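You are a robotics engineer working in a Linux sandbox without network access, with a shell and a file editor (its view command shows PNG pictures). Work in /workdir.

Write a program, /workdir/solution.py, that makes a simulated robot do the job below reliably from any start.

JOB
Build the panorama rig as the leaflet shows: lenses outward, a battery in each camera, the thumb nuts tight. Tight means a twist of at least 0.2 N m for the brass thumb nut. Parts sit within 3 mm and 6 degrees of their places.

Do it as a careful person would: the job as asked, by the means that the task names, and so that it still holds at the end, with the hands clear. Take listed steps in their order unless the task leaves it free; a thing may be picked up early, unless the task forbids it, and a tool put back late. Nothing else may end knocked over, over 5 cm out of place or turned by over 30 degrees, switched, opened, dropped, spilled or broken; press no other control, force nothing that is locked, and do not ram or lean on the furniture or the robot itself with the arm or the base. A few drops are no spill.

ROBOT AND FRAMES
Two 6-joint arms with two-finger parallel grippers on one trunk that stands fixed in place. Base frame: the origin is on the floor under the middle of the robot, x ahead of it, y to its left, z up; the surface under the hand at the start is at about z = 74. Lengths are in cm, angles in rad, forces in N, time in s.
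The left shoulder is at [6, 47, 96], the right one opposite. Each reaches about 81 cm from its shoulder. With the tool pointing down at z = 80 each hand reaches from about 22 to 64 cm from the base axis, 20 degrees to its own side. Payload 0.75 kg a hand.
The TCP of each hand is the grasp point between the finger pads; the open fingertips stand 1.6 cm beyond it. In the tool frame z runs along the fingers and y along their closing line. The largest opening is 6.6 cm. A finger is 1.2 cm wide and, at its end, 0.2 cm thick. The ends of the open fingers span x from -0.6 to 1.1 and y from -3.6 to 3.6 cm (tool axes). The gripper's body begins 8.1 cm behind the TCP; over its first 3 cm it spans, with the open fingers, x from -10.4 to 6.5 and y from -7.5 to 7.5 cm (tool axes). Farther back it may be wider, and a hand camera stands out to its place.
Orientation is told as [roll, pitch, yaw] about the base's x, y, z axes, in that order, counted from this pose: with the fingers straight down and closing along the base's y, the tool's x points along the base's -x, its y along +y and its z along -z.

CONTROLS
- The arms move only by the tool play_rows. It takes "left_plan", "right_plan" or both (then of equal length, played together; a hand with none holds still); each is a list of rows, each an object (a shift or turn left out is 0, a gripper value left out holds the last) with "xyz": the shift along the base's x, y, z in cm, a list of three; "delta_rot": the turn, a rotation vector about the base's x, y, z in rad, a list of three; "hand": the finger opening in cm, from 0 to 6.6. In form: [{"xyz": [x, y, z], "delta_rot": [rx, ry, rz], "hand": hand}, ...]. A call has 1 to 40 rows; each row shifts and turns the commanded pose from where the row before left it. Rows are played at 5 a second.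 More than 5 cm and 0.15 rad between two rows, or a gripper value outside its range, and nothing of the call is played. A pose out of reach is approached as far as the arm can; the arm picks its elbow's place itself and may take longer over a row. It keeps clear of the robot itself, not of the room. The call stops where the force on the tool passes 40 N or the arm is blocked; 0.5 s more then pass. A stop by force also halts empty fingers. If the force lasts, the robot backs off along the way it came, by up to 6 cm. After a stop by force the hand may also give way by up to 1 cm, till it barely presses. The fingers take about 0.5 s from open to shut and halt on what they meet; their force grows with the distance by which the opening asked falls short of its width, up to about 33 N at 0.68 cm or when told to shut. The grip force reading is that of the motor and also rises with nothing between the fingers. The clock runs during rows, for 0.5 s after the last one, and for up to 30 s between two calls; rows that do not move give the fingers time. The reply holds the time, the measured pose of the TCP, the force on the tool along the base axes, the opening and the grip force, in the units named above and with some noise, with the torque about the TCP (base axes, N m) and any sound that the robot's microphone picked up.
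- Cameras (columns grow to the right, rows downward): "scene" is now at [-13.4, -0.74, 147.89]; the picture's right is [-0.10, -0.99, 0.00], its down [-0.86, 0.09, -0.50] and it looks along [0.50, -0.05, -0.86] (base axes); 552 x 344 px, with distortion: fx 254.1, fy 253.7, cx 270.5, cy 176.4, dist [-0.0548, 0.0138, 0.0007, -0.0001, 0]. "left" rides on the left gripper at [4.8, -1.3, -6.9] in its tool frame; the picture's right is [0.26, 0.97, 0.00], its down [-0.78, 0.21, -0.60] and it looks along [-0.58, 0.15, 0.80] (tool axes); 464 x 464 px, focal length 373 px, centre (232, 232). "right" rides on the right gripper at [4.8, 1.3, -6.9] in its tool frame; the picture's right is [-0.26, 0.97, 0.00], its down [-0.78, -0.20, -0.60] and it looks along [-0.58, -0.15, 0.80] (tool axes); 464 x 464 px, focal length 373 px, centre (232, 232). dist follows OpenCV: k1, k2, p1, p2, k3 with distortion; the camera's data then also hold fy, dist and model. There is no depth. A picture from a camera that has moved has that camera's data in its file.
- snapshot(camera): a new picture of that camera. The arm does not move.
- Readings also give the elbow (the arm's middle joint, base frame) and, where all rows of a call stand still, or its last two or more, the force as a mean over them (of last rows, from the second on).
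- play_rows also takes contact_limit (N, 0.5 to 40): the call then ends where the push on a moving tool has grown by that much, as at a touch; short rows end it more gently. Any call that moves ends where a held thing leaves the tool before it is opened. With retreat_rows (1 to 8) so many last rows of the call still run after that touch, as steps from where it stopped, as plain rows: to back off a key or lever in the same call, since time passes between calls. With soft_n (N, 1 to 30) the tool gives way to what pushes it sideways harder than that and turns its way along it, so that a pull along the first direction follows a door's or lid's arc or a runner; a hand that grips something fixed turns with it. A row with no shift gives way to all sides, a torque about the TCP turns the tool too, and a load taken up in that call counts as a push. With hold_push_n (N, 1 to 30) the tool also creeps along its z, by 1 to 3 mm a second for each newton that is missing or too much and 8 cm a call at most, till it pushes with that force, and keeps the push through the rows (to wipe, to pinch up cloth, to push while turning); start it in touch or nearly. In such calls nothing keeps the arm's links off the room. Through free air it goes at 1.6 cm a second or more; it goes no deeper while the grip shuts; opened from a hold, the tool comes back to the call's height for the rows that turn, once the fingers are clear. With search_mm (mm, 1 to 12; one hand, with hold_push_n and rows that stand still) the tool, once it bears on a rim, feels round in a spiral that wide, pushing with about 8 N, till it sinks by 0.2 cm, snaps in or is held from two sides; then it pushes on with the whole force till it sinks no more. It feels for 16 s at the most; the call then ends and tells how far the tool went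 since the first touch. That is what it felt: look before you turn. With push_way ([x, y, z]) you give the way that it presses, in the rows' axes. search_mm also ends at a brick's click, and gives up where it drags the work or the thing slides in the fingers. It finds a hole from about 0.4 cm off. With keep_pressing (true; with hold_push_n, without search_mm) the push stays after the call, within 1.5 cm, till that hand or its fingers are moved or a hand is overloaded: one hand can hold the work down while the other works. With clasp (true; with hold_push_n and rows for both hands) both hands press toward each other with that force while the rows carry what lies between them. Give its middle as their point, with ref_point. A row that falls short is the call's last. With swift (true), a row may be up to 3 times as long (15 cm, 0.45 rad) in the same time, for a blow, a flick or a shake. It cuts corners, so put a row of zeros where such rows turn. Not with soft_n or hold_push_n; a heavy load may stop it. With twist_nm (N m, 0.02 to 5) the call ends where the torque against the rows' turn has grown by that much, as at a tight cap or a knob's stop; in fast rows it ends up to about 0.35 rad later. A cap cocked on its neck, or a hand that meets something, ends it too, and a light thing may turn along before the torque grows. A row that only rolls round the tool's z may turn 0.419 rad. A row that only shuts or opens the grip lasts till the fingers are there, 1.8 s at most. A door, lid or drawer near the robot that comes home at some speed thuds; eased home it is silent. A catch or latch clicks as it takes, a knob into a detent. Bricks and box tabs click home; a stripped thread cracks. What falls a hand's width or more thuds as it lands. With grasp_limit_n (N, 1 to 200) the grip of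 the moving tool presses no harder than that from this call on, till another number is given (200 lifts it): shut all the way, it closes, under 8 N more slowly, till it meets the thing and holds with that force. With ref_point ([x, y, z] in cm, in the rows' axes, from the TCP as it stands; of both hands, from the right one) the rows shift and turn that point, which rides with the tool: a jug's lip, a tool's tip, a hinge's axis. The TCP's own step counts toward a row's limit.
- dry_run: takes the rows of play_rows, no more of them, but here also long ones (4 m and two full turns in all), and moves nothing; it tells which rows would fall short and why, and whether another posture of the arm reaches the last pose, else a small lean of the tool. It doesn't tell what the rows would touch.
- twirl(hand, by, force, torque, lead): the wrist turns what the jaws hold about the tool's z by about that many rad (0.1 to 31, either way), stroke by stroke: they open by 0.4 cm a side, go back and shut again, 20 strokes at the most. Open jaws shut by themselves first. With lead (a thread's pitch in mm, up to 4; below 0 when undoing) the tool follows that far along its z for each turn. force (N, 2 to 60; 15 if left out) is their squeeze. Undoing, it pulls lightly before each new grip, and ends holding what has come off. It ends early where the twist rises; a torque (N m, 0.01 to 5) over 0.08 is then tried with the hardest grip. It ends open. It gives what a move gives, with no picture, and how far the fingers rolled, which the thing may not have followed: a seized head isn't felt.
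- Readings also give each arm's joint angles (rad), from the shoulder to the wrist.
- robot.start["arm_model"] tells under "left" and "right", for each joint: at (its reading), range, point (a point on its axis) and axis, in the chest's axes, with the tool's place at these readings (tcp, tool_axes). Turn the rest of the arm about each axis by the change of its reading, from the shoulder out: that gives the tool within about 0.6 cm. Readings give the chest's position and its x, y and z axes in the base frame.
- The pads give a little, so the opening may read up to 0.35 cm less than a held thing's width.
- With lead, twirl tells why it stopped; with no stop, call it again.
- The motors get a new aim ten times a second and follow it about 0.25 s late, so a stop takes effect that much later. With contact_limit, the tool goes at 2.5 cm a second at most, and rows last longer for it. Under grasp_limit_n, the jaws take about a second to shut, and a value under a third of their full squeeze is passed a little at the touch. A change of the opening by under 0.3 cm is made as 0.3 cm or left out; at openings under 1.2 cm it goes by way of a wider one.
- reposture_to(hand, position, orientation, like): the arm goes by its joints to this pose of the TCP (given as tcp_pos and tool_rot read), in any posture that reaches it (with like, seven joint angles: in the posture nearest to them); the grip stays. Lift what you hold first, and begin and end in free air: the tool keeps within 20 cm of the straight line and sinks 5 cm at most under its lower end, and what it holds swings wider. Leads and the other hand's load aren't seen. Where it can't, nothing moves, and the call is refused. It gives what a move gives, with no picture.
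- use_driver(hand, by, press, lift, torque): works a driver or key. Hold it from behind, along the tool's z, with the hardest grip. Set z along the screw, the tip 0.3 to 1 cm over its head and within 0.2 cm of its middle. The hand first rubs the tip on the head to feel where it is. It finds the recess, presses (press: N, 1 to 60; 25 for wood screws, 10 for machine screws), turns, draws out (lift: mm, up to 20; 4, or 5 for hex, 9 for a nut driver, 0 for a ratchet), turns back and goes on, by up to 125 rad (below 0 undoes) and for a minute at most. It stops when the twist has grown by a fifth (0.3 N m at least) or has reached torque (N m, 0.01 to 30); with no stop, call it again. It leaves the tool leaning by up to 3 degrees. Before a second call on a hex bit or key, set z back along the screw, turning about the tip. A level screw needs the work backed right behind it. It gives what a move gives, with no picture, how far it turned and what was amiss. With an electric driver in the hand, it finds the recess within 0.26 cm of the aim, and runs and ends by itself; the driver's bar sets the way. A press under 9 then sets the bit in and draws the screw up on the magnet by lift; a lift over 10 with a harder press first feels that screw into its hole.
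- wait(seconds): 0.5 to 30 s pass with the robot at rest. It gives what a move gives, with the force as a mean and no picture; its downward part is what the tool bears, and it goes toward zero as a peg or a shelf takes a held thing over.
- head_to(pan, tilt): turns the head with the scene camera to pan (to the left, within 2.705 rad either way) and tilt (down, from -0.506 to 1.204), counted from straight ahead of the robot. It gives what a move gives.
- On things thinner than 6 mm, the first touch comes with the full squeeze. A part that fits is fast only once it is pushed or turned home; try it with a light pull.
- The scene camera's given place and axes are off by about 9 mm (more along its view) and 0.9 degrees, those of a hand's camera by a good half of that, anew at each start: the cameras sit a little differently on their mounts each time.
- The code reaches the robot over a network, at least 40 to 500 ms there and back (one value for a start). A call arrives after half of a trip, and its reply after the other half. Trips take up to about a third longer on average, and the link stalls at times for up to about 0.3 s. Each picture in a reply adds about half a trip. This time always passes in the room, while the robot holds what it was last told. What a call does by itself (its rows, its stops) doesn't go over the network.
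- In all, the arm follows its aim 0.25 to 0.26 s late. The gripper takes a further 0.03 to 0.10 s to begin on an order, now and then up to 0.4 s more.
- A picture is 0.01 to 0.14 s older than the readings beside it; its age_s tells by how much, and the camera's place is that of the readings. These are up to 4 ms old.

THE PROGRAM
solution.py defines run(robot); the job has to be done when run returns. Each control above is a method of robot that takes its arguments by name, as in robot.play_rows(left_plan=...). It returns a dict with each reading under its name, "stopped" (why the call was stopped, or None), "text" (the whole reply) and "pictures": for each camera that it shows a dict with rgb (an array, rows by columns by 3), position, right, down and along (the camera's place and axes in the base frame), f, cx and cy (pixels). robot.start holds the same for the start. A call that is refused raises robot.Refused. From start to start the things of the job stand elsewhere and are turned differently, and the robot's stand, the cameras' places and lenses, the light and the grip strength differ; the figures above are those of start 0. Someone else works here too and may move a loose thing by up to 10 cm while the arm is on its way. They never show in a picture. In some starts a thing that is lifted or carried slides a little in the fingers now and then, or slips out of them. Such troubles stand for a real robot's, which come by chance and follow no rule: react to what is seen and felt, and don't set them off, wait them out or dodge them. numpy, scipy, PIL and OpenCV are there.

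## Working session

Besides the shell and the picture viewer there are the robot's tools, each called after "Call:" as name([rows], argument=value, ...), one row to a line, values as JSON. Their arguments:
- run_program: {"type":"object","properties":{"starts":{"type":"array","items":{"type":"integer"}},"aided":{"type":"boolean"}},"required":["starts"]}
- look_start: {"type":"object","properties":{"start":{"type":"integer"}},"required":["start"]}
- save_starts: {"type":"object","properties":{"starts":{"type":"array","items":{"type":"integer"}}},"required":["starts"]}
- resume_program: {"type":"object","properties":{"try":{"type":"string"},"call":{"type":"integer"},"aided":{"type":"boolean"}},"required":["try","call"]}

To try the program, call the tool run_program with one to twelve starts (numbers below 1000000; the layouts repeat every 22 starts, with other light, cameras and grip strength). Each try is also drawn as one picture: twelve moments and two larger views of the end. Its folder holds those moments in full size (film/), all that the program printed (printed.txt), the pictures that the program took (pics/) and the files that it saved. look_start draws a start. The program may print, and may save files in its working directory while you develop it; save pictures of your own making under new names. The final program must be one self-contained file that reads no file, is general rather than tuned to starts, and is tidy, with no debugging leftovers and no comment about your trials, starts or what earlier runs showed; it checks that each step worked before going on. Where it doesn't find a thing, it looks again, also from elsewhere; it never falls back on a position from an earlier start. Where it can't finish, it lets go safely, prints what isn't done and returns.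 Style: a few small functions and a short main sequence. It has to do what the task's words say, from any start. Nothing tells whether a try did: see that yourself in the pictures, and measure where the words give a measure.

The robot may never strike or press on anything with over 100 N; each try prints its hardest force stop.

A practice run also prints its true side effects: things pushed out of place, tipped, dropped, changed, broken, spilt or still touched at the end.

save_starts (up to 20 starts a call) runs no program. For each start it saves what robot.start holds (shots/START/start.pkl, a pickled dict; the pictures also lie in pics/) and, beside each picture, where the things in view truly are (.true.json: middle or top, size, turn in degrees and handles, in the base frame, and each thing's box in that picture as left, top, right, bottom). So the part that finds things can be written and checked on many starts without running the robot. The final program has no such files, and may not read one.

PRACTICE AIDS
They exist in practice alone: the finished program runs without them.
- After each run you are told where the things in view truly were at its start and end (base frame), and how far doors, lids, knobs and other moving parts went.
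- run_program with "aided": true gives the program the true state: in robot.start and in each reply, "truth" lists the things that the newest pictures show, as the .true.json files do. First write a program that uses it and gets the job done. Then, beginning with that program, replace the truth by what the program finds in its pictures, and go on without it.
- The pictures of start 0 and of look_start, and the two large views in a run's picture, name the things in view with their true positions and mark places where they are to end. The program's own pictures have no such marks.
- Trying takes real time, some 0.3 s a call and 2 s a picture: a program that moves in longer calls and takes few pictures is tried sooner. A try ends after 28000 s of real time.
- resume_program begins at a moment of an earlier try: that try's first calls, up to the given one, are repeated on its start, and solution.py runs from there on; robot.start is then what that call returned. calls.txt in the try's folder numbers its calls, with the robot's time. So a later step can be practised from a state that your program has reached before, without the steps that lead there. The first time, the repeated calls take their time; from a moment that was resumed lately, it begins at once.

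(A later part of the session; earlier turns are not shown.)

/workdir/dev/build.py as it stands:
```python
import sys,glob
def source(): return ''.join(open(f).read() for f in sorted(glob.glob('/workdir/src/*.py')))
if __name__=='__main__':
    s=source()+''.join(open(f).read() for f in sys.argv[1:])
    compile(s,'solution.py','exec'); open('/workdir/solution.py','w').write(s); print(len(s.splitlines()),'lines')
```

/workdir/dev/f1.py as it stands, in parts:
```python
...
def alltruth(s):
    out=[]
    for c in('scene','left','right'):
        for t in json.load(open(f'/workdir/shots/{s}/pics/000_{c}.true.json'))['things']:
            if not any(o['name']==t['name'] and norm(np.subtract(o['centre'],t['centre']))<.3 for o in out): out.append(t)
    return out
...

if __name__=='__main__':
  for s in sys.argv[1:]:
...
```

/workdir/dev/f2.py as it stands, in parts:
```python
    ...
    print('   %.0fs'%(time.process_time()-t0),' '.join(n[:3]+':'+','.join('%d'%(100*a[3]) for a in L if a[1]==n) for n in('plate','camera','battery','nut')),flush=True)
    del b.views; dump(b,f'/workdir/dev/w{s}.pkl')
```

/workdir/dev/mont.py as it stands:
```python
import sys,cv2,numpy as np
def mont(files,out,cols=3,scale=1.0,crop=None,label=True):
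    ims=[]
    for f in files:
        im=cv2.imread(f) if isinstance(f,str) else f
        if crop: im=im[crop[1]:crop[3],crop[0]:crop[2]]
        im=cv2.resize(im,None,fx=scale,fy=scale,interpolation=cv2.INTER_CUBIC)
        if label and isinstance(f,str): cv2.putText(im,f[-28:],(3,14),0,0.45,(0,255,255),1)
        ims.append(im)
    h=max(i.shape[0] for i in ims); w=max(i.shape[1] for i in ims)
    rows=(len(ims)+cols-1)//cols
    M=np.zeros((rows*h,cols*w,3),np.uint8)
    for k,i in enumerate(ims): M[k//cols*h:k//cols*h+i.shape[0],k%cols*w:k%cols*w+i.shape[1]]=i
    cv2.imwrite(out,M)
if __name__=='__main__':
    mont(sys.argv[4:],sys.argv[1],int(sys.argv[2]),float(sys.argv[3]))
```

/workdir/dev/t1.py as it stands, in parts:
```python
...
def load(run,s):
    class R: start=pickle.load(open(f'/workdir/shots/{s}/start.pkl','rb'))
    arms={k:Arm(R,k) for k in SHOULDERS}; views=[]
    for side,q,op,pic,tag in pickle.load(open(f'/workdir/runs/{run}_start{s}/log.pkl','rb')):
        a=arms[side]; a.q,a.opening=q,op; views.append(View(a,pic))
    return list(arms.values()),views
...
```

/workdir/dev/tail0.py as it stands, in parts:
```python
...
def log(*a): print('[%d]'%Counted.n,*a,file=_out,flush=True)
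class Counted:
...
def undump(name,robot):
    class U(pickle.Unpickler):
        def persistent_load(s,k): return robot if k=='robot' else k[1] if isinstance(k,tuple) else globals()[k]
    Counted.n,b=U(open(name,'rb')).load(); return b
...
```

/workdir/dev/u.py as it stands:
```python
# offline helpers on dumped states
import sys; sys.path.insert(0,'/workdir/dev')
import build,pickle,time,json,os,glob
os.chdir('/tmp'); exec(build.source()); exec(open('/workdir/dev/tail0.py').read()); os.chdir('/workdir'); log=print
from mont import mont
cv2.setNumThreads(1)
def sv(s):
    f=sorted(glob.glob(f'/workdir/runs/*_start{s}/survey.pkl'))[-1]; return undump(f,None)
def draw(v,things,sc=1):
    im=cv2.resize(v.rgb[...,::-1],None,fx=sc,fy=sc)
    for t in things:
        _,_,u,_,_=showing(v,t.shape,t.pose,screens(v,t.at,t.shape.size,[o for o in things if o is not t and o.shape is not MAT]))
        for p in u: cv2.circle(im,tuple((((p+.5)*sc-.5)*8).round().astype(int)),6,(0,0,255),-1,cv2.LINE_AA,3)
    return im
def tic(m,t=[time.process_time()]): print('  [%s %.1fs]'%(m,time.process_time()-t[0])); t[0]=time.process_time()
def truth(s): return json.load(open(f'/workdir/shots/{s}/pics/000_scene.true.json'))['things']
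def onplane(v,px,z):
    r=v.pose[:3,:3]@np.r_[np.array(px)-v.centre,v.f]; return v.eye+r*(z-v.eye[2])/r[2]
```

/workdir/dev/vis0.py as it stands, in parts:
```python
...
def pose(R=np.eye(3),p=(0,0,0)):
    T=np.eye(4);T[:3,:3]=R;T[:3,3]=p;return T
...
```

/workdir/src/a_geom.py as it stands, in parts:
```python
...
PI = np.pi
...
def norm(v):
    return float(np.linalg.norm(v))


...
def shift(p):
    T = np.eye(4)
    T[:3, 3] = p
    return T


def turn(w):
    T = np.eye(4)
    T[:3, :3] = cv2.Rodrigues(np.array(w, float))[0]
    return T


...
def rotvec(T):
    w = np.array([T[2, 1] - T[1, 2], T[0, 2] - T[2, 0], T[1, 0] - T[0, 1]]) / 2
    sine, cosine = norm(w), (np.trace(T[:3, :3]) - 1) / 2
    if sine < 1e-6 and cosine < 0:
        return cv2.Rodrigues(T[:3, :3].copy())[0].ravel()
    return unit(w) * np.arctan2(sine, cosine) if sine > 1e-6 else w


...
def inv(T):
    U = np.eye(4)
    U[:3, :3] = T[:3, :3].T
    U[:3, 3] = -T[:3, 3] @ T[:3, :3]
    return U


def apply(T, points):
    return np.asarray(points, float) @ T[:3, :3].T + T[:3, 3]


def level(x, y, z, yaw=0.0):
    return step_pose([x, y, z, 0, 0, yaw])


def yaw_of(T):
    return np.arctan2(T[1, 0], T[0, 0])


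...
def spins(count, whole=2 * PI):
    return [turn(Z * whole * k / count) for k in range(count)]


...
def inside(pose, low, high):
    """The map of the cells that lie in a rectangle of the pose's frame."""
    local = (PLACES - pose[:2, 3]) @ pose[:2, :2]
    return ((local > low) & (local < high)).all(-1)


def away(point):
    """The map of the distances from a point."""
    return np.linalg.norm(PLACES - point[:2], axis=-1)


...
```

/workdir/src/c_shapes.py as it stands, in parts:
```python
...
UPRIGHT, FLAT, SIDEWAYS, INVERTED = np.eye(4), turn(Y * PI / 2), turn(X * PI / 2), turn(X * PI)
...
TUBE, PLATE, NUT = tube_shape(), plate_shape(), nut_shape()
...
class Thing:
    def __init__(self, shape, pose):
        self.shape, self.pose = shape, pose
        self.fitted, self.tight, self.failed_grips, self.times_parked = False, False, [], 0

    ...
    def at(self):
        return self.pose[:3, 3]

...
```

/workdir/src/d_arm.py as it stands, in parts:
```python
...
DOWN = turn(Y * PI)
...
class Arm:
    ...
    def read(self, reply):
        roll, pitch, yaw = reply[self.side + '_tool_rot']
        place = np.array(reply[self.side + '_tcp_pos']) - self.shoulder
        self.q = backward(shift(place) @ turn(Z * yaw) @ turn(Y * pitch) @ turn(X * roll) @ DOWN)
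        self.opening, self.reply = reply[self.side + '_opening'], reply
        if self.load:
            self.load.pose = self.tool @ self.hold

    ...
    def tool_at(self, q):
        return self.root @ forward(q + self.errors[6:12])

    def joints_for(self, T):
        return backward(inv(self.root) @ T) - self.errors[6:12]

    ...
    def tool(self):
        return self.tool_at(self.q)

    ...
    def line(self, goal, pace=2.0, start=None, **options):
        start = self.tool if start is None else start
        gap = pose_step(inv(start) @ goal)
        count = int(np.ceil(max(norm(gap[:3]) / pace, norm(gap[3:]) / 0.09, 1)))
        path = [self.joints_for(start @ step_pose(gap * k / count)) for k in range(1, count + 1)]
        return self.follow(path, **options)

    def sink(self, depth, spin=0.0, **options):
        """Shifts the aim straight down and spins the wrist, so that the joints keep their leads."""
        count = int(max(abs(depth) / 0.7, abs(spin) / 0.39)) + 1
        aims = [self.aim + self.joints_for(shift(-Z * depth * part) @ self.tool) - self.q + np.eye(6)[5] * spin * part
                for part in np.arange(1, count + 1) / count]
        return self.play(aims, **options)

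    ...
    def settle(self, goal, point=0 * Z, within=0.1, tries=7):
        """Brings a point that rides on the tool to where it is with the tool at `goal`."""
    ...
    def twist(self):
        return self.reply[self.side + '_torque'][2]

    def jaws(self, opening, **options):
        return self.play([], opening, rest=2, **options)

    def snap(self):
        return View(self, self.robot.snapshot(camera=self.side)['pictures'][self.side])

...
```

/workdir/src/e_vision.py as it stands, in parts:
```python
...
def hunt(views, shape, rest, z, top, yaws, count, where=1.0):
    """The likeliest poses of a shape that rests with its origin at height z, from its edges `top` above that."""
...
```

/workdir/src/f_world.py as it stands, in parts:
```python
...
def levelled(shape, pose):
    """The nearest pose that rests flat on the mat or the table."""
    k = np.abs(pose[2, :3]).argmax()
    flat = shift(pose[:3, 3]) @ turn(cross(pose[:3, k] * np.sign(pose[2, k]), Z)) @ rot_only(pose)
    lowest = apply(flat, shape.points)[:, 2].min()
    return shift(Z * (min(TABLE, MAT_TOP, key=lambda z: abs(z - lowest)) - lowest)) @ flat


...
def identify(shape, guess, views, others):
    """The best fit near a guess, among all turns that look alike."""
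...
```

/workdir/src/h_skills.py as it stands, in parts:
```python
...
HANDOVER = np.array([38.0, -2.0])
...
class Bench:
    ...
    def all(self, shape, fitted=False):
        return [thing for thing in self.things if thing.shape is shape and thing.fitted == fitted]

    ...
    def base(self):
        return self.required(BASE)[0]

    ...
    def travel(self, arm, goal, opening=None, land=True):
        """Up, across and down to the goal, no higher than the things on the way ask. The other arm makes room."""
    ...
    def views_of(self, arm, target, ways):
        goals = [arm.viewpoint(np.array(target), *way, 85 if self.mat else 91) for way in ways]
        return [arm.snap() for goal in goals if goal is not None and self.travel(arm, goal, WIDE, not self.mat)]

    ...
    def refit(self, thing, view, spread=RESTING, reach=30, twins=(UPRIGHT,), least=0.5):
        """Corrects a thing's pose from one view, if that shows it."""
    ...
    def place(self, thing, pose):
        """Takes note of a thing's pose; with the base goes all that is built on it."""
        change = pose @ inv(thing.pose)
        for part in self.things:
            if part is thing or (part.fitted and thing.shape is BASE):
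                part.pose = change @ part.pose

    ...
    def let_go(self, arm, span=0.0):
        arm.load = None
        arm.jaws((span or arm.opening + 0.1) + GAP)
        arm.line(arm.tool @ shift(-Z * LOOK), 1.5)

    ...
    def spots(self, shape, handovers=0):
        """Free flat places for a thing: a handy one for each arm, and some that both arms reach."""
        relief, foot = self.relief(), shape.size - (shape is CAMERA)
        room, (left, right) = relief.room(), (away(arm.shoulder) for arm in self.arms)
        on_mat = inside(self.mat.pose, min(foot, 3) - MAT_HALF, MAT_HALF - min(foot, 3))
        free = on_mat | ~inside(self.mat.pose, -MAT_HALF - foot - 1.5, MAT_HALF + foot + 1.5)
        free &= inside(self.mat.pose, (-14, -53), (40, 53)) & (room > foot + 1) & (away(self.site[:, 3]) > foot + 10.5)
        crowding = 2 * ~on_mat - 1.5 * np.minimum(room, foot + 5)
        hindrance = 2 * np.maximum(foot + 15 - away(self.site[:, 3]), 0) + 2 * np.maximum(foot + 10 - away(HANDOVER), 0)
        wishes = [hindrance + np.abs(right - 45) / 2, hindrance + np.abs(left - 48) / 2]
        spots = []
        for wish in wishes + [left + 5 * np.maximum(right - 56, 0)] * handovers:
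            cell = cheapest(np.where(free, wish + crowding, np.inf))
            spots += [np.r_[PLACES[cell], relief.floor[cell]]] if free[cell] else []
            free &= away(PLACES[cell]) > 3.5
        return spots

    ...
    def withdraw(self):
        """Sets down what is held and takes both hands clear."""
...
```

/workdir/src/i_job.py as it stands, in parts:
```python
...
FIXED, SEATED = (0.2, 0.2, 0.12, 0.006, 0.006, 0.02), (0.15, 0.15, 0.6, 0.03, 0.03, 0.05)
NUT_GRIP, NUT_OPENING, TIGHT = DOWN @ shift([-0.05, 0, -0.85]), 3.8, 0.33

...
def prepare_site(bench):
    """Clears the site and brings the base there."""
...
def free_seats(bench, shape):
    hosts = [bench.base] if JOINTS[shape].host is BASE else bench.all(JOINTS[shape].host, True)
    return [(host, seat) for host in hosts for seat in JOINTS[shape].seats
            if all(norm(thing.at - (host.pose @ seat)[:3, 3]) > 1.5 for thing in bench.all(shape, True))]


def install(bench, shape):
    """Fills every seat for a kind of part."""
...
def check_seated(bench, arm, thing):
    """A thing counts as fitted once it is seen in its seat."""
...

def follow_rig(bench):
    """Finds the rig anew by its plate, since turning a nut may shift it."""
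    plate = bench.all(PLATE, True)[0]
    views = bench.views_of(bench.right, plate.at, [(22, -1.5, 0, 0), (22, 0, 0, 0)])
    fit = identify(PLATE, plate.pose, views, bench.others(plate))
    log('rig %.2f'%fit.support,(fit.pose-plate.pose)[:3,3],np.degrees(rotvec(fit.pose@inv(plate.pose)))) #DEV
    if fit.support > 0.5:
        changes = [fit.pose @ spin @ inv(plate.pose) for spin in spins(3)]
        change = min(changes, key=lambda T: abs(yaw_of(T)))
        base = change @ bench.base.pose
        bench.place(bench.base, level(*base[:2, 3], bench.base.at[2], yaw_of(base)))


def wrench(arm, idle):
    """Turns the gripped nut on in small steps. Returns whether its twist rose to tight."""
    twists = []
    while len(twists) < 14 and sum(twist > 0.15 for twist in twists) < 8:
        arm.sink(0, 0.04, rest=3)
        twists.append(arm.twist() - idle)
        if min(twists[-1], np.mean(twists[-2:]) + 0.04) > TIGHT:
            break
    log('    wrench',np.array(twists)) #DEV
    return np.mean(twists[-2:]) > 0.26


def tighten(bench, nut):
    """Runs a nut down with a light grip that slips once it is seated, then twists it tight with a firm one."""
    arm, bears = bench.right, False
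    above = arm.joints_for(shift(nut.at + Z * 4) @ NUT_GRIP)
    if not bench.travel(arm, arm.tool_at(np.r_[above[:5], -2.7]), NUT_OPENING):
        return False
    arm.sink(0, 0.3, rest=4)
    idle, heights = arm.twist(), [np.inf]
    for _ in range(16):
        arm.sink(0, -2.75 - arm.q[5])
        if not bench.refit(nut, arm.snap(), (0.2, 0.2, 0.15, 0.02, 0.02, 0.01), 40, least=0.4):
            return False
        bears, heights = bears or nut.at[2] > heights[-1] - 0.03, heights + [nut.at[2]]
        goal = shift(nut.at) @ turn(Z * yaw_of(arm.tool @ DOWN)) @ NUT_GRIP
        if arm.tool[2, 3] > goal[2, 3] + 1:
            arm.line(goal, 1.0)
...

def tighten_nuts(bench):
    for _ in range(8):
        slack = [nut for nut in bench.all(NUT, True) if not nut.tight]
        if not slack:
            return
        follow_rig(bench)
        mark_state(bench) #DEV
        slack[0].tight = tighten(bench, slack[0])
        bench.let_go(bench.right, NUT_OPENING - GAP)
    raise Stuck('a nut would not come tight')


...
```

```bash
cd /workdir && cat > dev/p1.py <<'EOF'
from u import *
import u
def mock(s,verbose=False,b=None):
    b=b or undump(f'dev/w{s}.pkl',None); legs=[]
    u.log=print if verbose else (lambda *a:0); u.mark_state=lambda b:0
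    def pick(thing,arm,grip):
        arm.load=thing; T=thing.pose@grip.pose; legs.append('%s%s%.0f%s'%(thing.shape.name[:3],arm.side[0].upper(),np.degrees(np.arccos(-T[2,2])),'*%.1f'%grip.cost if grip.cost>=1 else '')); return True
    def put(arm,pose): arm.load.pose=levelled(arm.load.shape,pose); arm.load=None; legs[-1]+='>'
    def ins(bench,leg,host,seat): leg.thing.pose=host.pose@seat; leg.thing.fitted=True; leg.arm.load=None; legs[-1]=legs[-1].replace('R0','').replace('R1 ','')
    b.pick,b.put,u.insert,b.search=pick,put,ins,lambda:0
    t0=time.process_time()
    try: prepare_site(b)
    except Stuck as e: print(s,'STUCK',e)
    for sh in JOINTS:
        try: install(b,sh)
        except Stuck as e:
            print(s,'STUCK',e,[(t.at.round(1).tolist(),round(np.degrees(np.arccos(t.pose[2,2])))) for t in b.all(sh)])
            for t,(h,seat) in zip(b.all(sh),free_seats(b,sh)): t.pose=h.pose@seat; t.fitted=True
    print(s,'%.0fs'%(time.process_time()-t0),len(legs),'base',b.base.at[:2].round(),'%.0f'%norm((b.base.at-b.right.shoulder)[:2]),' '.join(l for l in legs if len(l)>3 and l[3:] not in('R1','R2','L0>','L1>')),flush=True)
    return b
if __name__=='__main__':
    for s in sys.argv[1:]: mock(s)
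EOF
(python3 dev/p1.py 0 1 2 3 4 5 6 7 8 9 > /tmp/a.txt 2>&1 &  python3 dev/p1.py 10 11 12 13 14 15 16 17 18 19 > /tmp/b.txt 2>&1; wait); cat /tmp/a.txt /tmp/b.txt; cd dev; python3 -c "
from f1 import *
b=undump('dev/w8.pkl',None); print(b.all(PLATE)[0].at,b.base.at,[t['centre'] for t in alltruth(8) if 'base' in t['name']])"
```

```text
0 36s 30 base [ 49. -27.] 47 plaR0> basR14> camL15> camL38*3.5> camL45> batR15 batL15>
1 40s 31 base [ 48. -27.] 47 plaR0> basR14> camL10> batL15>
2 37s 33 base [ 51. -29.] 49 basR14> camL15> camL45*2.5> batL15> batL45> batL45>
/workdir/dev/p1.py:7: RuntimeWarning: invalid value encountered in arccos
  arm.load=thing; T=thing.pose@grip.pose; legs.append('%s%s%.0f%s'%(thing.shape.name[:3],arm.side[0].upper(),np.degrees(np.arccos(-T[2,2])),'*%.1f'%grip.cost if grip.cost>=1 else '')); return True
3 35s 34 base [ 54. -33.] 50 plaR0> nutR2> basR20> camR15 camL30> batL16> batL15> batL29> batL45> plaRnan nutR45
4 36s 31 base [ 50. -29.] 47 plaR0> basR14> camL15> camL15> camL14> camL14> camL45> batR18 batL29> batL30> batL46> nutR24>
5 37s 32 base [ 50. -28.] 48 plaR0> basR14> camL12> camL3> camL15> camL15> batL30>
6 35s 31 base [ 51. -29.] 48 plaR0> nutR1> basR26> camR15 camL15> camL15> camL15> camL15> camL29> batL15>
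7 38s 30 base [ 52. -34.] 47 plaR0> basR14> camL15> camL15> camL15> camL15> camL32> camL60> batR15
8 37s 33 base [ 52. -34.] 47 plaR15> nutR1> nutR0> basR14> camL15> camL15> batL15> batL30> plaR15
9 47s 36 base [ 52. -32.] 48 plaR0> basR14> camL15> camL30> camL45*2.5> camL30> batL5> batL15> batL30> batL45> nutR22 nutR27>
10 40s 32 base [ 48. -25.] 47 plaR0> basR14> camL30> batL2>
11 38s 35 base [ 52. -32.] 48 plaR45> nutR1> basR20> camL30> camL41> batR15 batL14> batL16> batL30> batL30> batL29> batL45> plaR45> nutR41 nutR30>
12 34s 33 base [ 51. -32.] 47 plaR0> nutR1> nutR2> basR14> camL15> camL39> batR17 batL30> batL45>
13 39s 37 base [ 51. -32.] 47 plaR45> nutR1> basR20> camL13> camL15> camL15> batL3> batL45> batL45> plaR45>
14 38s 31 base [ 48. -28.] 46 plaR0> basR14> camL13> camL15> camL6> camL45> batL28> batL45>
15 STUCK a battery was not found []
15 36s 27 base [ 48. -30.] 46 plaR0> basR14> camL13> batL45>
/workdir/dev/p1.py:7: RuntimeWarning: invalid value encountered in arccos
  arm.load=thing; T=thing.pose@grip.pose; legs.append('%s%s%.0f%s'%(thing.shape.name[:3],arm.side[0].upper(),np.degrees(np.arccos(-T[2,2])),'*%.1f'%grip.cost if grip.cost>=1 else '')); return True
16 38s 35 base [ 51. -34.] 47 plaR14> nutR1> nutR2> basR20> camL14> camL15> camL30> camL60*2.2> camRnan plaR15
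17 37s 32 base [ 52. -32.] 49 plaR15> nutR1> basR20> camL15> camL15> camL15> camL15> camL15> camL45> batR20 batL16> batL15> plaR15 nutR37
18 43s 31 base [ 48. -26.] 47 plaR0> basR14> camR16 camR15 camL16> camL45> batL16>
19 48s 32 base [ 48. -25.] 47 plaR1> basR14> batL2> batL45*1.4> batR45>
[ 55.39 -24.58  74.69] [53.9  -2.05 74.8 ] [[53.0, -2.0, 79.9]]
```

```bash
cd /workdir && python3 - <<'EOF'
def sub(f,a,b,n=1):
    s=open(f).read(); assert a in s,(f,a); open(f,'w').write(s.replace(a,b,n))
sub('src/h_skills.py','''        hindrance = 2 * np.maximum(foot + 15 - away(self.site[:, 3]), 0) + 2 * np.maximum(foot + 10 - away(HANDOVER), 0)
        wishes = [hindrance + np.abs(right - 45) / 2, hindrance + np.abs(left - 48) / 2]
''','''        hindrance = 2 * np.maximum(19 - away(self.site[:, 3]), 0) + np.maximum(foot + 9 - away(HANDOVER), 0)
        wishes = [hindrance + (right - 44) ** 2 / 15, hindrance + (left - 47) ** 2 / 15]
''')
EOF
sed -i 's/arccos(-T\[2,2\])/arccos(min(1,-T[2,2]))/' dev/p1.py
python3 dev/p1.py 11 16 > /tmp/a.txt & python3 dev/p1.py 13 8; wait; cat /tmp/a.txt
cat > dev/x8.py <<'EOF'
def run(robot):
    robot=Counted(robot); b=undump('/workdir/runs/017_start1/s581.pkl',robot); a=b.right; nut=a.load
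    b.__dict__.pop('base')
    for t in b.things+[b.mat]: t.tight,t.failed_grips,t.times_parked=False,[],0
    b.site=b.base.pose; b.table=inside(b.mat.pose,(-21,-61),(45,61))&~inside(b.leaflet.pose,(0,-22),(40,22))
    home=min((h.pose@s for h,s in free_seats(b,NUT)),key=lambda T:norm(T[:3,3]-nut.at))
    a.sink(.3); b.let_go(a); nut.pose=home; check_seated(b,a,nut)
    install(b,NUT); tighten_nuts(b)
    for nut in b.all(NUT,True):
        follow_rig(b)
        q=a.joints_for(shift(nut.at+Z*4)@NUT_GRIP); b.travel(a,a.tool_at(np.r_[q[:5],0]),3.8); b.refit(nut,a.snap())
        G=shift(nut.at)@turn(Z*yaw_of(a.tool@DOWN))@NUT_GRIP; a.line(G,1.0); a.settle(G,Z,.12,3)
        T=[]
        for k in range(4): a.sink(0,-.04,rest=3); T.append(a.twist())
        a.jaws(0)
        for k in range(14): a.sink(0,-.03,rest=3); T.append(a.twist())
        log('undo',np.array(T)); b.let_go(a)
    b.withdraw()
EOF
python3 dev/build.py dev/tail0.py dev/x8.py
```

```text
13 42s 36 base [ 51. -32.] 47 plaR0> nutR1> basR20> camL13> camL15> camL15> batL3> batL45> batL45>
8 36s 33 base [ 52. -34.] 47 plaR0> nutR1> nutR0> basR14> camL15> camL15> batL15> batL30>
11 43s 34 base [ 52. -32.] 48 plaR0> nutR1> basR20> camL30> camL41> batR15 batL14> batL16> batL30> batL30> batL29> batL45> nutR41 nutR30>
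16 41s 36 base [ 51. -34.] 47 plaR1> nutR1> nutR2> basR20> camL14> camL15> camL30> camL60*2.2>
1625 lines
```

Call:
resume_program(try="017_start1", call=581)

```text
start 1: the program crashed; ended at 1684 s after 192 calls; force stops 0; side effects: none; picture: runs/022_start1/film.png
truly, at the start (base frame, cm): rig base middle [49.1, -6.0, 79.9], turned 8.0 degrees; rig camera middle [39.7, 26.3, 78.1], turned -8.0 degrees; teal battery middle [26.4, 20.5, 75.7], turned -100.0 degrees; rig camera middle [48.5, 35.7, 77.7], turned 120.0 degrees; teal battery middle [59.8, 24.1, 76.5], turned -166.0 degrees; rig camera middle [30.5, -8.1, 78.1], turned -40.0 degrees; teal battery middle [41.4, 9.5, 76.5], turned 3.0 degrees; rig camera middle [52.7, 26.0, 78.1], turned -98.0 degrees; teal battery middle [28.3, 25.8, 76.5], turned -26.0 degrees; rig camera middle [43.5, 16.7, 78.1], turned 152.0 degrees; teal battery middle [38.4, 32.9, 76.5], turned 133.0 degrees; rig camera middle [31.2, 2.4, 78.1], turned 144.0 degrees; teal battery middle [58.3, 16.6, 76.5], turned 116.0 degrees; blue top plate middle [56.2, -27.9, 76.2], turned -179.0 degrees; spacer tube middle [33.5, -23.0, 79.5], turned -90.0 degrees; spacer tube middle [33.5, -28.0, 79.5], turned -90.0 degrees
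truly, at the end (base frame, cm): rig base middle [45.6, -31.0, 79.9], turned 162.0 degrees; rig camera middle [46.9, -37.1, 79.1], turned 13.0 degrees; teal battery middle [41.2, -35.1, 81.5], turned -48.0 degrees; rig camera middle [50.3, -26.9, 79.1], turned 132.0 degrees; teal battery middle [40.0, -29.3, 81.5], turned -107.0 degrees; rig camera middle [51.6, -32.9, 79.1], turned 72.0 degrees; teal battery middle [50.0, -27.2, 81.5], turned -48.0 degrees; rig camera middle [39.7, -29.1, 79.1], turned -107.0 degrees; rig camera middle [44.3, -24.9, 79.1], turned -168.0 degrees; teal battery middle [51.3, -32.9, 81.5], turned 72.0 degrees; rig camera middle [41.0, -35.3, 79.1], turned -48.0 degrees; teal battery middle [46.8, -36.8, 81.5], turned 13.0 degrees; blue top plate middle [44.6, -31.1, 84.6], turned -78.0 degrees; spacer tube middle [48.1, -23.5, 79.5], turned -20.0 degrees; spacer tube middle [50.8, -36.9, 79.5], turned -139.0 degrees; spacer tube middle [38.0, -32.6, 79.5], turned 102.0 degrees
Traceback (most recent call last):
  File "solution.py", line 1615, in run
    install(b,NUT); tighten_nuts(b)
                    ~~~~~~~~~~~~^^^
  File "solution.py", line 1548, in tighten_nuts
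    raise Stuck('a nut would not come tight')
<run_path>.Stuck: a nut would not come tight
```

```bash
cd /workdir; cut -c1-170 runs/022_start1/log.txt | head -90
```

```text
[585]   refit nut 0.81 50 [-0.06 -0.02 -0.08] [-0.01 -0.1   0.  ]
[585] === STATE 585 1274.2
[585] route nut [2.79 5.47]
[585] leg nut [ 39.69 -53.98  74.95] right -> [ 54.52 -36.8   85.27] 0
[587]   refit nut 0.81 50 [ 0.02 -0.01 -0.05] [-1.68 -0.08 -0.15]
[590]   shut nut right [ 0.06 -0.04 -0.02] 2.46 (2.6, 2.6, 0.26) lean 4
[594]   hold nut 0.75 37 [-0.04 -0.   -0.03] [0.04 3.66 0.  ] 2.46
[594]   refit base 0.59 20 [0.13 0.08 0.05] [ 0.04  0.01 -0.46]
[596]     ready mm [0.5  0.65 4.77] rot [ 0.38 -0.15  0.14] F [13.8, 2.6, -1.8] 
[597]     peck mm [-0.14  1.9  -4.61] rot [ 0.03 -0.28  0.02] F [-1.6, -0.9, 4.4] 
[601]   hold nut 0.70 39 [ 0.02  0.   -0.04] [ 0.14  0.68 -0.01] 2.46
[601]   refit base 0.53 23 [-0.01  0.04  0.  ] [-0.01 -0.02 -0.77]
[603]     ready mm [ 0.52 -0.27  4.63] rot [ 0.   -0.16 -0.18] F [-11.0, -3.5, -1.0] 
[604]     peck mm [ 0.58  0.59 -9.74] rot [-0.27 -0.04  0.07] F [0.9, -1.4, 5.1] 
[605]     down mm [ 0.71  0.63 -9.85] rot [-0.19 -0.12  0.07] F [1.8, 0.5, 6.7] 
[608]   refit nut 0.86 50 [ 0.06  0.06 -0.07] [0.01 0.01 0.  ]
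[608] === STATE 608 1311.2
[608] route nut [5.47]
[608] leg nut [ 39.64 -40.2   75.7 ] right -> [ 50.32 -23.98  85.32] 2
[611]   refit nut 0.87 42 [ 0.   -0.05 -0.01] [-0.14 -0.33 -0.06]
[616]   shut nut right [ 0.19 -0.05 -0.09] 2.46 (2.6, 2.6, 0.26) lean 13
[621]   hold nut 0.53 32 [-0.09  0.02 -0.08] [-0.1  -0.91 -0.03] 2.46
[621]   refit base 0.47 64 [-0.05 -0.13  0.04] [-0.01  0.06  0.63]
[624]     ready mm [-0.94  0.15  2.83] rot [-0.1   0.23  0.11] F [3.5, 1.6, -4.8] 
[625]     peck mm [ 0.22  0.74 -3.89] rot [0.2  0.05 0.16] F [0.1, 1.2, 6.9] 
[629]   hold nut 0.57 32 [-0.02  0.    0.03] [-0.05  0.76 -0.01] 2.46
[629]   refit base 0.55 63 [-0.1  -0.02 -0.05] [-0.03  0.    0.89]
[630]     ready mm [1.08 0.25 4.21] rot [ 0.19  0.07 -0.14] F [11.5, 5.3, -1.8] 
[631]     peck mm [-0.08  0.15 -9.  ] rot [-0.05 -0.49  0.28] F [2.3, 1.2, 4.2] 
[632]     down mm [-0.08  0.15 -9.1 ] rot [-0.05 -0.49  0.28] F [5.3, 2.3, 7.0] 
[635]   refit nut 0.87 42 [ 0.02 -0.   -0.12] [-0.22 -0.37  0.  ]
[635] === STATE 635 1369.0
[639] rig 0.87 [ 0.03  0.01 -0.05] [ 0.24 -0.29 -0.33]
[639] === STATE 639 1377.7
[643]   refit nut 0.76 50 [-0.14 -0.06  0.09] [-0.02  0.07 -0.  ]
[648]     grip [-0.99 -0.12 -0.37] 2.55 False idle 0.13
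[649]     stroke 0.17 [0.4, -1.2, 0.5]
[652]   refit nut 0.75 53 [-0.18 -0.18 -0.04] [ 0.16  0.27 -0.  ]
[656]     grip [0.26 0.4  1.55] 2.55 False idle 0.13
[657]     stroke 0.06 [-1.0, -0.6, 3.5]
[660]   refit nut 0.72 55 [-0.02 -0.02 -0.07] [ 0.09  0.12 -0.  ]
[663]     grip [1.69 0.03 2.31] 2.55 False idle 0.13
[664]     stroke 0.07 [-0.1, -0.5, 3.1]
[667]   refit nut 0.73 55 [ 0.05  0.   -0.09] [ 0.11  0.02 -0.  ]
[671]     grip [ 0.58 -0.1  -0.06] 2.55 False idle 0.13
[672]     stroke 0.14 [11.8, 1.1, -0.5]
[675]   refit nut 0.75 53 [-0.01 -0.01 -0.09] [ 0.03 -0.02 -0.  ]
[676]     grip [ 0.65 -0.23 -0.84] 2.52 False idle 0.13
[677]     stroke 0.1 [8.9, 0.5, -0.1]
[680]   refit nut 0.75 53 [-0.01  0.01 -0.09] [-0.03 -0.1  -0.  ]
[681]     grip [-0.8  -0.11 -1.3 ] 2.55 False idle 0.13
[682]     stroke 0.16 [-1.9, -2.0, 0.1]
[685]   refit nut 0.79 50 [-0.06 -0.18 -0.08] [-0.15 -0.09  0.  ]
[689]     grip [-2.05  0.15  1.69] 2.55 False idle 0.13
[690] STOP right stopped in row 17 (right hand): the held thing left the tool; the commanded pose is now the measured one [-1.9, -0.5, 1.1] [ 53.79 -37.96  85.44]
[690]     stroke 0.04 [-1.9, -0.5, 1.1]
[693]   refit nut 0.05 38 [-0.01  0.06  0.01] [ 0.01  0.01 -0.  ]
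[701] rig 0.07 [ 0.08 -0.01 -0.01] [-0.64  2.74 -2.3 ]
[701] === STATE 701 1506.4
[705]   refit nut 0.12 48 [-1.38  0.74 -0.02] [-0.02 -0.02 -0.  ]
[712] rig 0.07 [ 0.   -0.05  0.02] [ 0.46  5.87 -3.03]
[712] === STATE 712 1534.0
[716]   refit nut 0.13 48 [-1.34  0.73 -0.03] [0.   0.02 0.  ]
[723] rig 0.07 [ 0.13 -0.03 -0.02] [ 0.64  3.96 -2.12]
[723] === STATE 723 1561.8
[727]   refit nut 0.10 52 [-1.54  0.39  0.07] [ 0.04 -0.06 -0.  ]
[734] rig 0.07 [0.01 0.01 0.01] [ 0.7   4.55 -3.35]
[734] === STATE 734 1589.1
[738]   refit nut 0.12 48 [-1.36  0.75 -0.04] [ 0.05  0.01 -0.  ]
[745] rig 0.08 [ 0.17 -0.06 -0.08] [-0.    3.25 -2.33]
[745] === STATE 745 1616.4
[749]   refit nut 0.11 48 [-1.32  0.72 -0.04] [ 0.04  0.01 -0.  ]
[756] rig 0.08 [ 0.13 -0.05 -0.02] [ 0.14  2.94 -2.33]
[756] === STATE 756 1643.9
[760]   refit nut 0.08 51 [-1.58  0.39  0.06] [ 0.04 -0.01 -0.  ]
[767] rig 0.07 [ 0.06 -0.02  0.  ] [-0.01  3.61 -2.54]
[767] === STATE 767 1671.3
[771]   refit nut 0.10 51 [-1.57  0.41  0.05] [ 0.02 -0.06 -0.  ]
```

```bash
cd /workdir && python3 dev/mont.py view/a.png 3 0.5 runs/022_start1/ov/{0643,0675,0685,0693,0705,0716}_nut.jpg; grep -n "" runs/022_start1/calls.txt | sed -n '684,692p' | cut -c1-260; grep -h "base middle" runs/020_start1/*.txt runs/017_start1/*.txt | head -3 | cut -c1-200
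```

```text
684:684 1472.7 s play_rows
685:685 1472.8 s snapshot
686:686 1473.9 s play_rows
687:687 1475.0 s play_rows
688:688 1476.0 s play_rows
689:689 1478.0 s play_rows
690:690 1482.7 s play_rows
691:691 1483.9 s play_rows
692:692 1487.8 s play_rows
```

View /workdir/view/a.png

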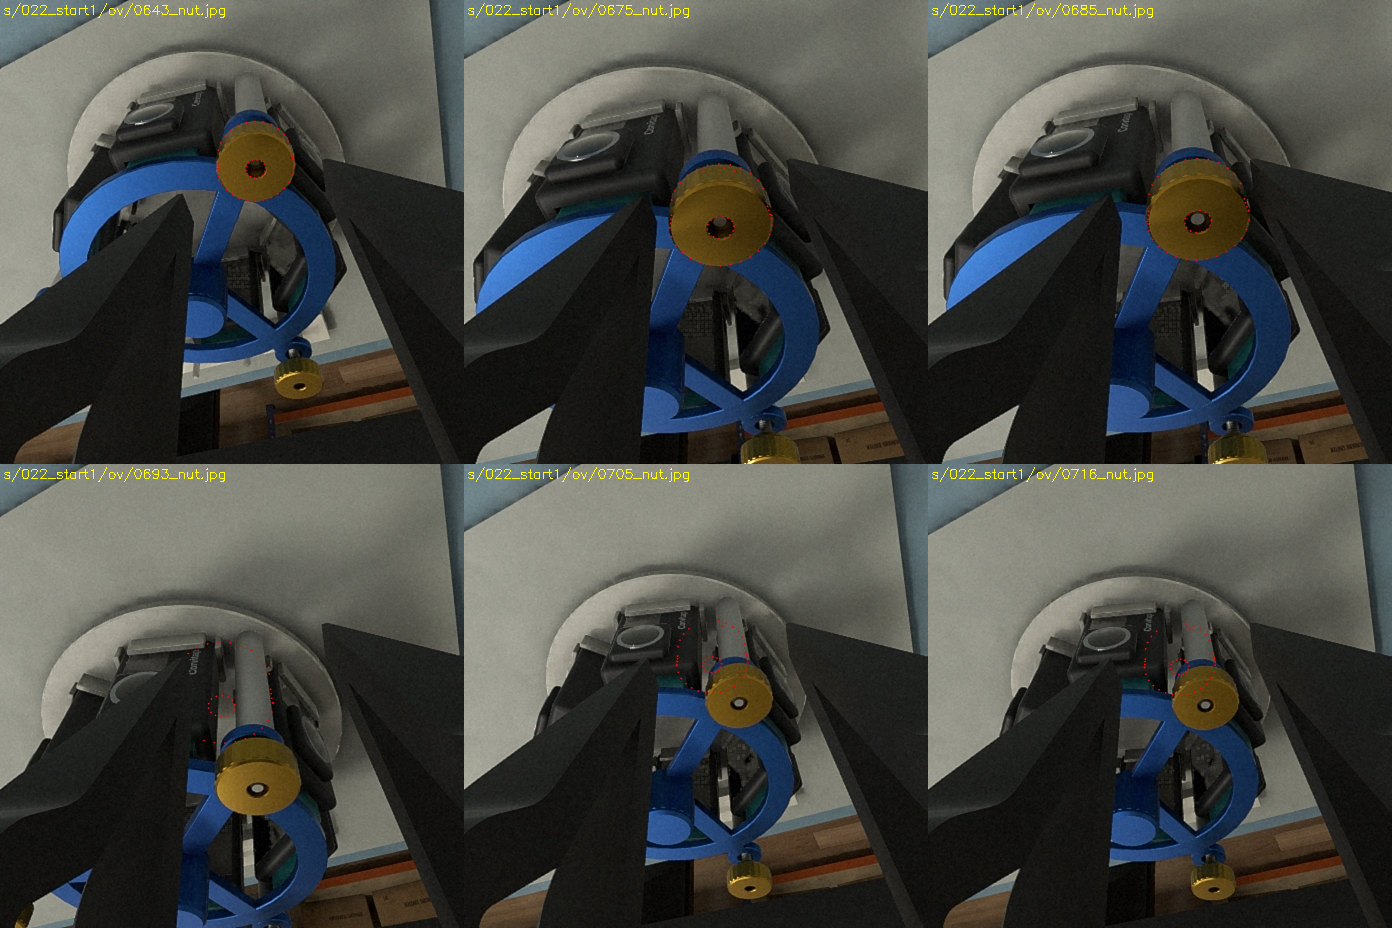

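```bash
cd /workdir && python3 - <<'EOF'
s=open('src/i_job.py').read()
a,b=s.index('def follow_rig'),s.index('def tighten_nuts')
s=s[:a]+'''def follow_rig(bench):
    """Finds the rig anew by its plate, since turning a nut shifts it."""
    plate = bench.all(PLATE, True)[0]
    views = bench.views_of(bench.right, plate.at, [(24, -1.5, 0, 0), (24, 0, 0, 0)])
    guesses = [plate.pose] + [pose for _, pose in hunt(views, PLATE, UPRIGHT, plate.at[2], 0.48, THIRD_CIRCLE, 1)]
    fit = max((identify(PLATE, guess, views, []) for guess in guesses), key=lambda fit: fit.support)
    log('rig %.2f'%fit.support,(fit.pose-plate.pose)[:3,3],np.degrees(rotvec(fit.pose@inv(plate.pose)))) #DEV
    if fit.support > 0.5:
        change = min((fit.pose @ spin @ inv(plate.pose) for spin in spins(3)), key=lambda T: abs(yaw_of(T)))
        base = change @ bench.base.pose
        bench.place(bench.base, level(*base[:2, 3], bench.base.at[2], yaw_of(base)))


def wrench(arm, idle):
    """Turns the gripped nut in steps, small ones once it bears. Returns whether its twist rose to tight."""
    bearing = []
    L=[] #DEV
    while arm.q[5] < 2.55 and len(bearing) < 8:
        step = 0.05 if bearing else 0.28
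        arm.sink(LEAD * step, step, rest=3)
        twist = arm.twist() - idle
        L.append(twist) #DEV
        bearing = bearing + [twist] if twist > 0.12 else []
        if len(bearing) > 1 and np.mean(bearing[-2:]) > TIGHT:
            break
    log('    wrench',np.array(L),'q6 %.2f'%arm.q[5]) #DEV
    return len(bearing) > 1 and np.mean(bearing[-2:]) > 0.26


def tighten(bench, nut):
    """Runs a nut down in whole strokes while it is surely free, and then in steps till it is tight."""
    arm = bench.right
    above = arm.joints_for(shift(nut.at + Z * 4) @ NUT_GRIP)
    if not bench.travel(arm, arm.tool_at(np.r_[above[:5], -2.7]), NUT_OPENING):
        return False
    arm.sink(0, 0.3, rest=5)
    idle = arm.twist()
    for _ in range(14):
        arm.sink(0, -2.75 - arm.q[5])
        if not bench.refit(nut, arm.snap(), (0.2, 0.2, 0.15, 0.02, 0.02, 0.01), 40, least=0.4):
            return False
        goal = shift(nut.at) @ turn(Z * yaw_of(arm.tool @ DOWN)) @ NUT_GRIP
        if arm.tool[2, 3] > goal[2, 3] + 1:
            arm.line(goal, 1.0)
        arm.settle(goal, Z, 0.1, 5)
        free = nut.strokes < 5 and nut.at[2] > bench.base.at[2] + 9.95
        arm.jaws(0, grasp_limit_n=8 if free else 200)
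        log('    grip',(apply(inv(goal)@arm.tool,Z)-Z)*10,arm.opening,free,'idle',idle,'h %.2f'%(nut.at[2]-bench.base.at[2])) #DEV
        if not 2.25 < arm.opening < 2.8:
            return False
        nut.strokes += 1
        if free:
            arm.sink(LEAD * 5.5, 2.75 - arm.q[5])
        elif wrench(arm, idle):
            return True
        arm.jaws(NUT_OPENING)
    return False


'''+s[b:]
s=s.replace("NUT_GRIP, NUT_OPENING, TIGHT = DOWN @ shift([-0.05, 0, -0.85]), 3.8, 0.33","NUT_GRIP, NUT_OPENING = DOWN @ shift([-0.15, 0, -0.85]), 3.8\nLEAD, TIGHT = 0.1 / (2 * PI), 0.34  # the thread's cm per rad; the twist aimed at, in N m")
open('src/i_job.py','w').write(s)
s=open('src/c_shapes.py').read()
s=s.replace("self.fitted, self.tight, self.failed_grips, self.times_parked = False, False, [], 0","self.fitted, self.failed_grips, self.times_parked = False, [], 0\n        self.tight, self.strokes = False, 0")
open('src/c_shapes.py','w').write(s)
s=open('dev/x8.py').read()
a=s.index('    for nut in b.all(NUT,True):')
open('dev/x8.py','w').write('''def run(robot):
    global TIGHT
    robot=Counted(robot); b=undump('/workdir/runs/022_start1/s635.pkl',robot); a=b.right
    for t in b.things: t.strokes=0
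    for nut,TIGHT in zip(b.all(NUT,True),(.34,.34,.7)):
        follow_rig(b); nut.tight=tighten(b,nut); log('tight',nut.tight); b.let_go(a,2.4)
'''+s[a:])
EOF
python3 dev/build.py dev/tail0.py dev/x8.py
```

```text
1624 lines
```

Call:
resume_program(try="022_start1", call=635)

```text
start 1: the program ran to its end; ended at 2144 s after 469 calls; force stops 2, the hardest at 43 N; side effects: none; picture: runs/023_start1/film.png
truly, at the start (base frame, cm): rig base middle [49.1, -6.0, 79.9], turned 8.0 degrees; rig camera middle [39.7, 26.3, 78.1], turned -8.0 degrees; teal battery middle [26.4, 20.5, 75.7], turned -100.0 degrees; rig camera middle [48.5, 35.7, 77.7], turned 120.0 degrees; teal battery middle [59.8, 24.1, 76.5], turned -166.0 degrees; rig camera middle [30.5, -8.1, 78.1], turned -40.0 degrees; teal battery middle [41.4, 9.5, 76.5], turned 3.0 degrees; rig camera middle [52.7, 26.0, 78.1], turned -98.0 degrees; teal battery middle [28.3, 25.8, 76.5], turned -26.0 degrees; rig camera middle [43.5, 16.7, 78.1], turned 152.0 degrees; teal battery middle [38.4, 32.9, 76.5], turned 133.0 degrees; rig camera middle [31.2, 2.4, 78.1], turned 144.0 degrees; teal battery middle [58.3, 16.6, 76.5], turned 116.0 degrees; blue top plate middle [56.2, -27.9, 76.2], turned -179.0 degrees; spacer tube middle [33.5, -23.0, 79.5], turned -90.0 degrees; spacer tube middle [33.5, -28.0, 79.5], turned -90.0 degrees
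truly, at the end (base frame, cm): rig base middle [60.0, -27.0, 79.9], turned -123.0 degrees; rig camera middle [66.3, -27.3, 79.1], turned 88.0 degrees; rig camera middle [57.1, -21.5, 79.1], turned -153.0 degrees; rig camera middle [63.4, -21.7, 79.1], turned 148.0 degrees; rig camera middle [56.7, -32.3, 79.1], turned -32.0 degrees; rig camera middle [53.8, -26.8, 79.1], turned -93.0 degrees; rig camera middle [62.9, -32.6, 79.1], turned 27.0 degrees; blue top plate middle [60.0, -28.1, 84.6], turned -3.0 degrees; spacer tube middle [53.4, -22.8, 79.5], turned 56.0 degrees; brass thumb nut middle [59.6, -34.8, 84.5], turned 161.0 degrees; brass thumb nut middle [53.4, -22.8, 84.5], turned 86.0 degrees; brass thumb nut middle [66.9, -23.4, 84.4], turned -94.0 degrees; peg holder middle [32.9, -28.4, 76.3], turned -91.0 degrees; battery holder middle [33.5, 17.0, 75.6], turned -90.0 degrees; panorama rig board middle [44.0, -7.0, 74.4], turned -90.0 degrees
```

```bash
cd /workdir; cut -c1-200 runs/023_start1/log.txt | grep -v "refit nut 0.[6-9]"
```

```text
[639] rig 0.70 [ 0.    0.   -0.07] [ 0.4  -0.21 -0.28]
[648]     grip [-1.16  0.53  0.98] 2.55 True idle 0.12 h 10.30
[658]     grip [ 3.14  0.02 -5.71] 2.55 True idle 0.12 h 10.32
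[665]     grip [ 0.25 -0.1  -2.81] 2.55 True idle 0.12 h 10.22
[675]     grip [-0.3  -0.05  2.57] 2.55 True idle 0.12 h 10.16
[681]     grip [ 0.2   0.14 -0.42] 2.55 True idle 0.12 h 10.07
[691]     grip [-1.17  0.15  1.72] 2.49 False idle 0.12 h 9.96
[710]     wrench [ 0.    0.02  0.06  0.   -0.01  0.02  0.06 -0.04  0.06  0.08  0.03  0.04  0.06  0.    0.05  0.07  0.09  0.07  0.01] q6 2.57
[715]     grip [ 0.63 -0.02 -0.28] 2.49 False idle 0.12 h 9.89
[734]     wrench [ 0.04  0.03  0.02 -0.05  0.04  0.03  0.06  0.01  0.07  0.05  0.02  0.06  0.05  0.1   0.07  0.01  0.03  0.03  0.  ] q6 2.57
[743]     grip [ 2.86 -0.03 -2.02] 2.43 False idle 0.12 h 9.81
[764] STOP right stopped in row 3 (right hand): the held thing left the tool; the commanded pose is now the measured one [-0.9, -0.3, 0.1] [ 52.57 -37.13  85.63]
[768]     wrench [ 0.05 -0.04  0.05  0.06  0.05  0.06  0.09  0.05  0.23  0.27  0.28  0.26  0.32  0.26  0.06  0.02  0.16  0.09  0.03  0.11 -0.06 -0.08 -0.02 -0.01  0.03] q6 2.62
[771]   refit nut 0.13 48 [ 0.17  0.82 -0.01] [-0.07  0.05  0.  ]
[771] tight False
[779] rig 0.71 [ 1.29 -1.77  0.01] [0.4  0.18 7.22]
[785]     grip [-1.34  0.32  1.09] 2.55 True idle 0.1 h 10.22
[792]     grip [ 0.55 -0.21 -1.14] 2.55 True idle 0.1 h 10.24
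[799]     grip [-0.83  0.23  0.  ] 2.55 True idle 0.1 h 10.16
[805]     grip [-1.47 -0.12  0.33] 2.55 True idle 0.1 h 10.07
[811]     grip [-0.38  0.35  1.1 ] 2.55 True idle 0.1 h 9.98
[821]     grip [-0.37 -0.21 -0.26] 2.49 False idle 0.1 h 9.87
[843]     wrench [ 0.05  0.    0.07  0.14  0.18  0.1   0.1   0.05  0.1   0.11  0.05  0.04 -0.03  0.08  0.12  0.    0.06  0.06  0.13  0.01  0.    0.  ] q6 2.74
[852]     grip [0.25 0.09 0.8 ] 2.46 False idle 0.1 h 9.78
[880]     wrench [0.1  0.23 0.16 0.2  0.1  0.01 0.09 0.08 0.12 0.   0.03 0.09 0.05 0.11 0.13 0.15 0.12 0.14 0.17 0.12 0.15 0.15 0.1  0.13 0.08 0.06 0.12 0.05] q6 2.78
[885]     grip [ 0.43 -0.06 -0.28] 2.49 False idle 0.1 h 9.68
[894]     wrench [0.09 0.23 0.16 0.24 0.17 0.22 0.22 0.24 0.28] q6 -1.85
[899]     grip [ 0.9   0.22 -0.19] 2.49 False idle 0.1 h 9.67
[908] STOP right stopped in row 4 (right hand): the held thing left the tool; the commanded pose is now the measured one [0.4, 0.1, 0.6] [ 41.2  -37.83  85.41]
[924]     wrench [ 0.11  0.1   0.3   0.2   0.12  0.03  0.27  0.17 -0.17  0.09  0.08  0.05 -0.01  0.09 -0.02  0.1   0.09  0.13  0.14  0.22  0.16  0.25  0.19  0.14  0.22] q6 1.69
[927]   refit nut 0.03 30 [-0.02  0.02  0.01] [-0.02  0.01  0.  ]
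[927] tight False
[935] rig 0.67 [ 0.63  0.49 -0.03] [   0.31   -0.29 -128.75]
[945]     grip [ 0.   -0.17 -0.61] 2.52 True idle 0.09 h 10.22
[951]     grip [ 0.22 -0.01  0.17] 2.55 True idle 0.09 h 10.21
[957]     grip [-0.46  0.01  0.83] 2.55 True idle 0.09 h 10.13
[966]     grip [-0.74 -0.32 -0.68] 2.55 True idle 0.09 h 10.09
[976]     grip [ 0.68 -0.43 -2.84] 2.55 True idle 0.09 h 10.00
[983]     grip [-0.35 -0.02  1.59] 2.49 False idle 0.09 h 9.90
[1003]     wrench [-0.02  0.04  0.07  0.1   0.08  0.07  0.1   0.08  0.01  0.1   0.08  0.07  0.07  0.13  0.06  0.04  0.05  0.05  0.03  0.09] q6 2.63
[1006]   refit nut 0.13 22 [ 1.18  1.16 -0.02] [ 0.01 -0.03  0.  ]
[1006] tight False
[1013] rig 0.70 [ 9.24  5.88 -0.08] [  -0.44   -0.81 -170.35]
[1015]   refit nut 0.19 49 [ 0.82 -0.43  0.02] [-0.05 -0.29 -0.02]
[1038] undo [-0.1  -0.09 -0.07 -0.1  -0.13 -0.11 -0.14 -0.09 -0.09 -0.09 -0.08 -0.12 -0.14 -0.1  -0.1  -0.09 -0.12 -0.11]
[1044] rig 0.66 [-0.01  0.03 -0.04] [  -0.17   -0.22 -119.8 ]
[1046]   refit nut 0.11 45 [ 0.38 -0.17  0.01] [-0.07 -0.05  0.01]
[1049] STOP right stopped in row 2 (right hand): the force on the tool passed its limit at 42 N (the readings are from after the stop); the commanded pose is now the measured one [-0.5, -0.7, 1.7] [ 5
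[1068] undo [-0.12 -0.1  -0.13 -0.1  -0.08 -0.14 -0.13 -0.08 -0.15 -0.08 -0.11 -0.09 -0.15 -0.06 -0.12 -0.1  -0.12 -0.16]
[1075] rig 0.66 [ 0.01 -0.04 -0.08] [  -0.03   -0.59 -120.17]
[1080] STOP right stopped in row 4 (right hand): the force on the tool passed its limit at 43 N (the readings are from after the stop); the commanded pose is now the measured one [-8.4, -2.2, 0.5] [ 6
[1099] undo [-0.11 -0.13 -0.12 -0.12 -0.12 -0.09 -0.08 -0.06 -0.12 -0.14 -0.13 -0.09 -0.13 -0.11 -0.16 -0.09 -0.12 -0.08]
```

```bash
cd /workdir && ls runs/023_start1/ov | tr '\n' ' '; python3 dev/mont.py view/a.png 4 0.42 $(ls runs/023_start1/ov/*_nut.jpg | awk -F/ '{n=substr($4,1,4)+0; if ((n>730&&n<775)||(n>840&&n<930)||(n>970&&n<1010)) print}')
```

```text
0643_nut.jpg 0652_nut.jpg 0662_nut.jpg 0669_nut.jpg 0679_nut.jpg 0685_nut.jpg 0713_nut.jpg 0737_nut.jpg 0771_nut.jpg 0783_nut.jpg 0789_nut.jpg 0796_nut.jpg 0803_nut.jpg 0809_nut.jpg 0815_nut.jpg 0846_nut.jpg 0883_nut.jpg 0897_nut.jpg 0927_nut.jpg 0940_nut.jpg 0949_nut.jpg 0955_nut.jpg 0961_nut.jpg 0970_nut.jpg 0980_nut.jpg 1006_nut.jpg 1015_nut.jpg 1046_nut.jpg 1078_nut.jpg 
```

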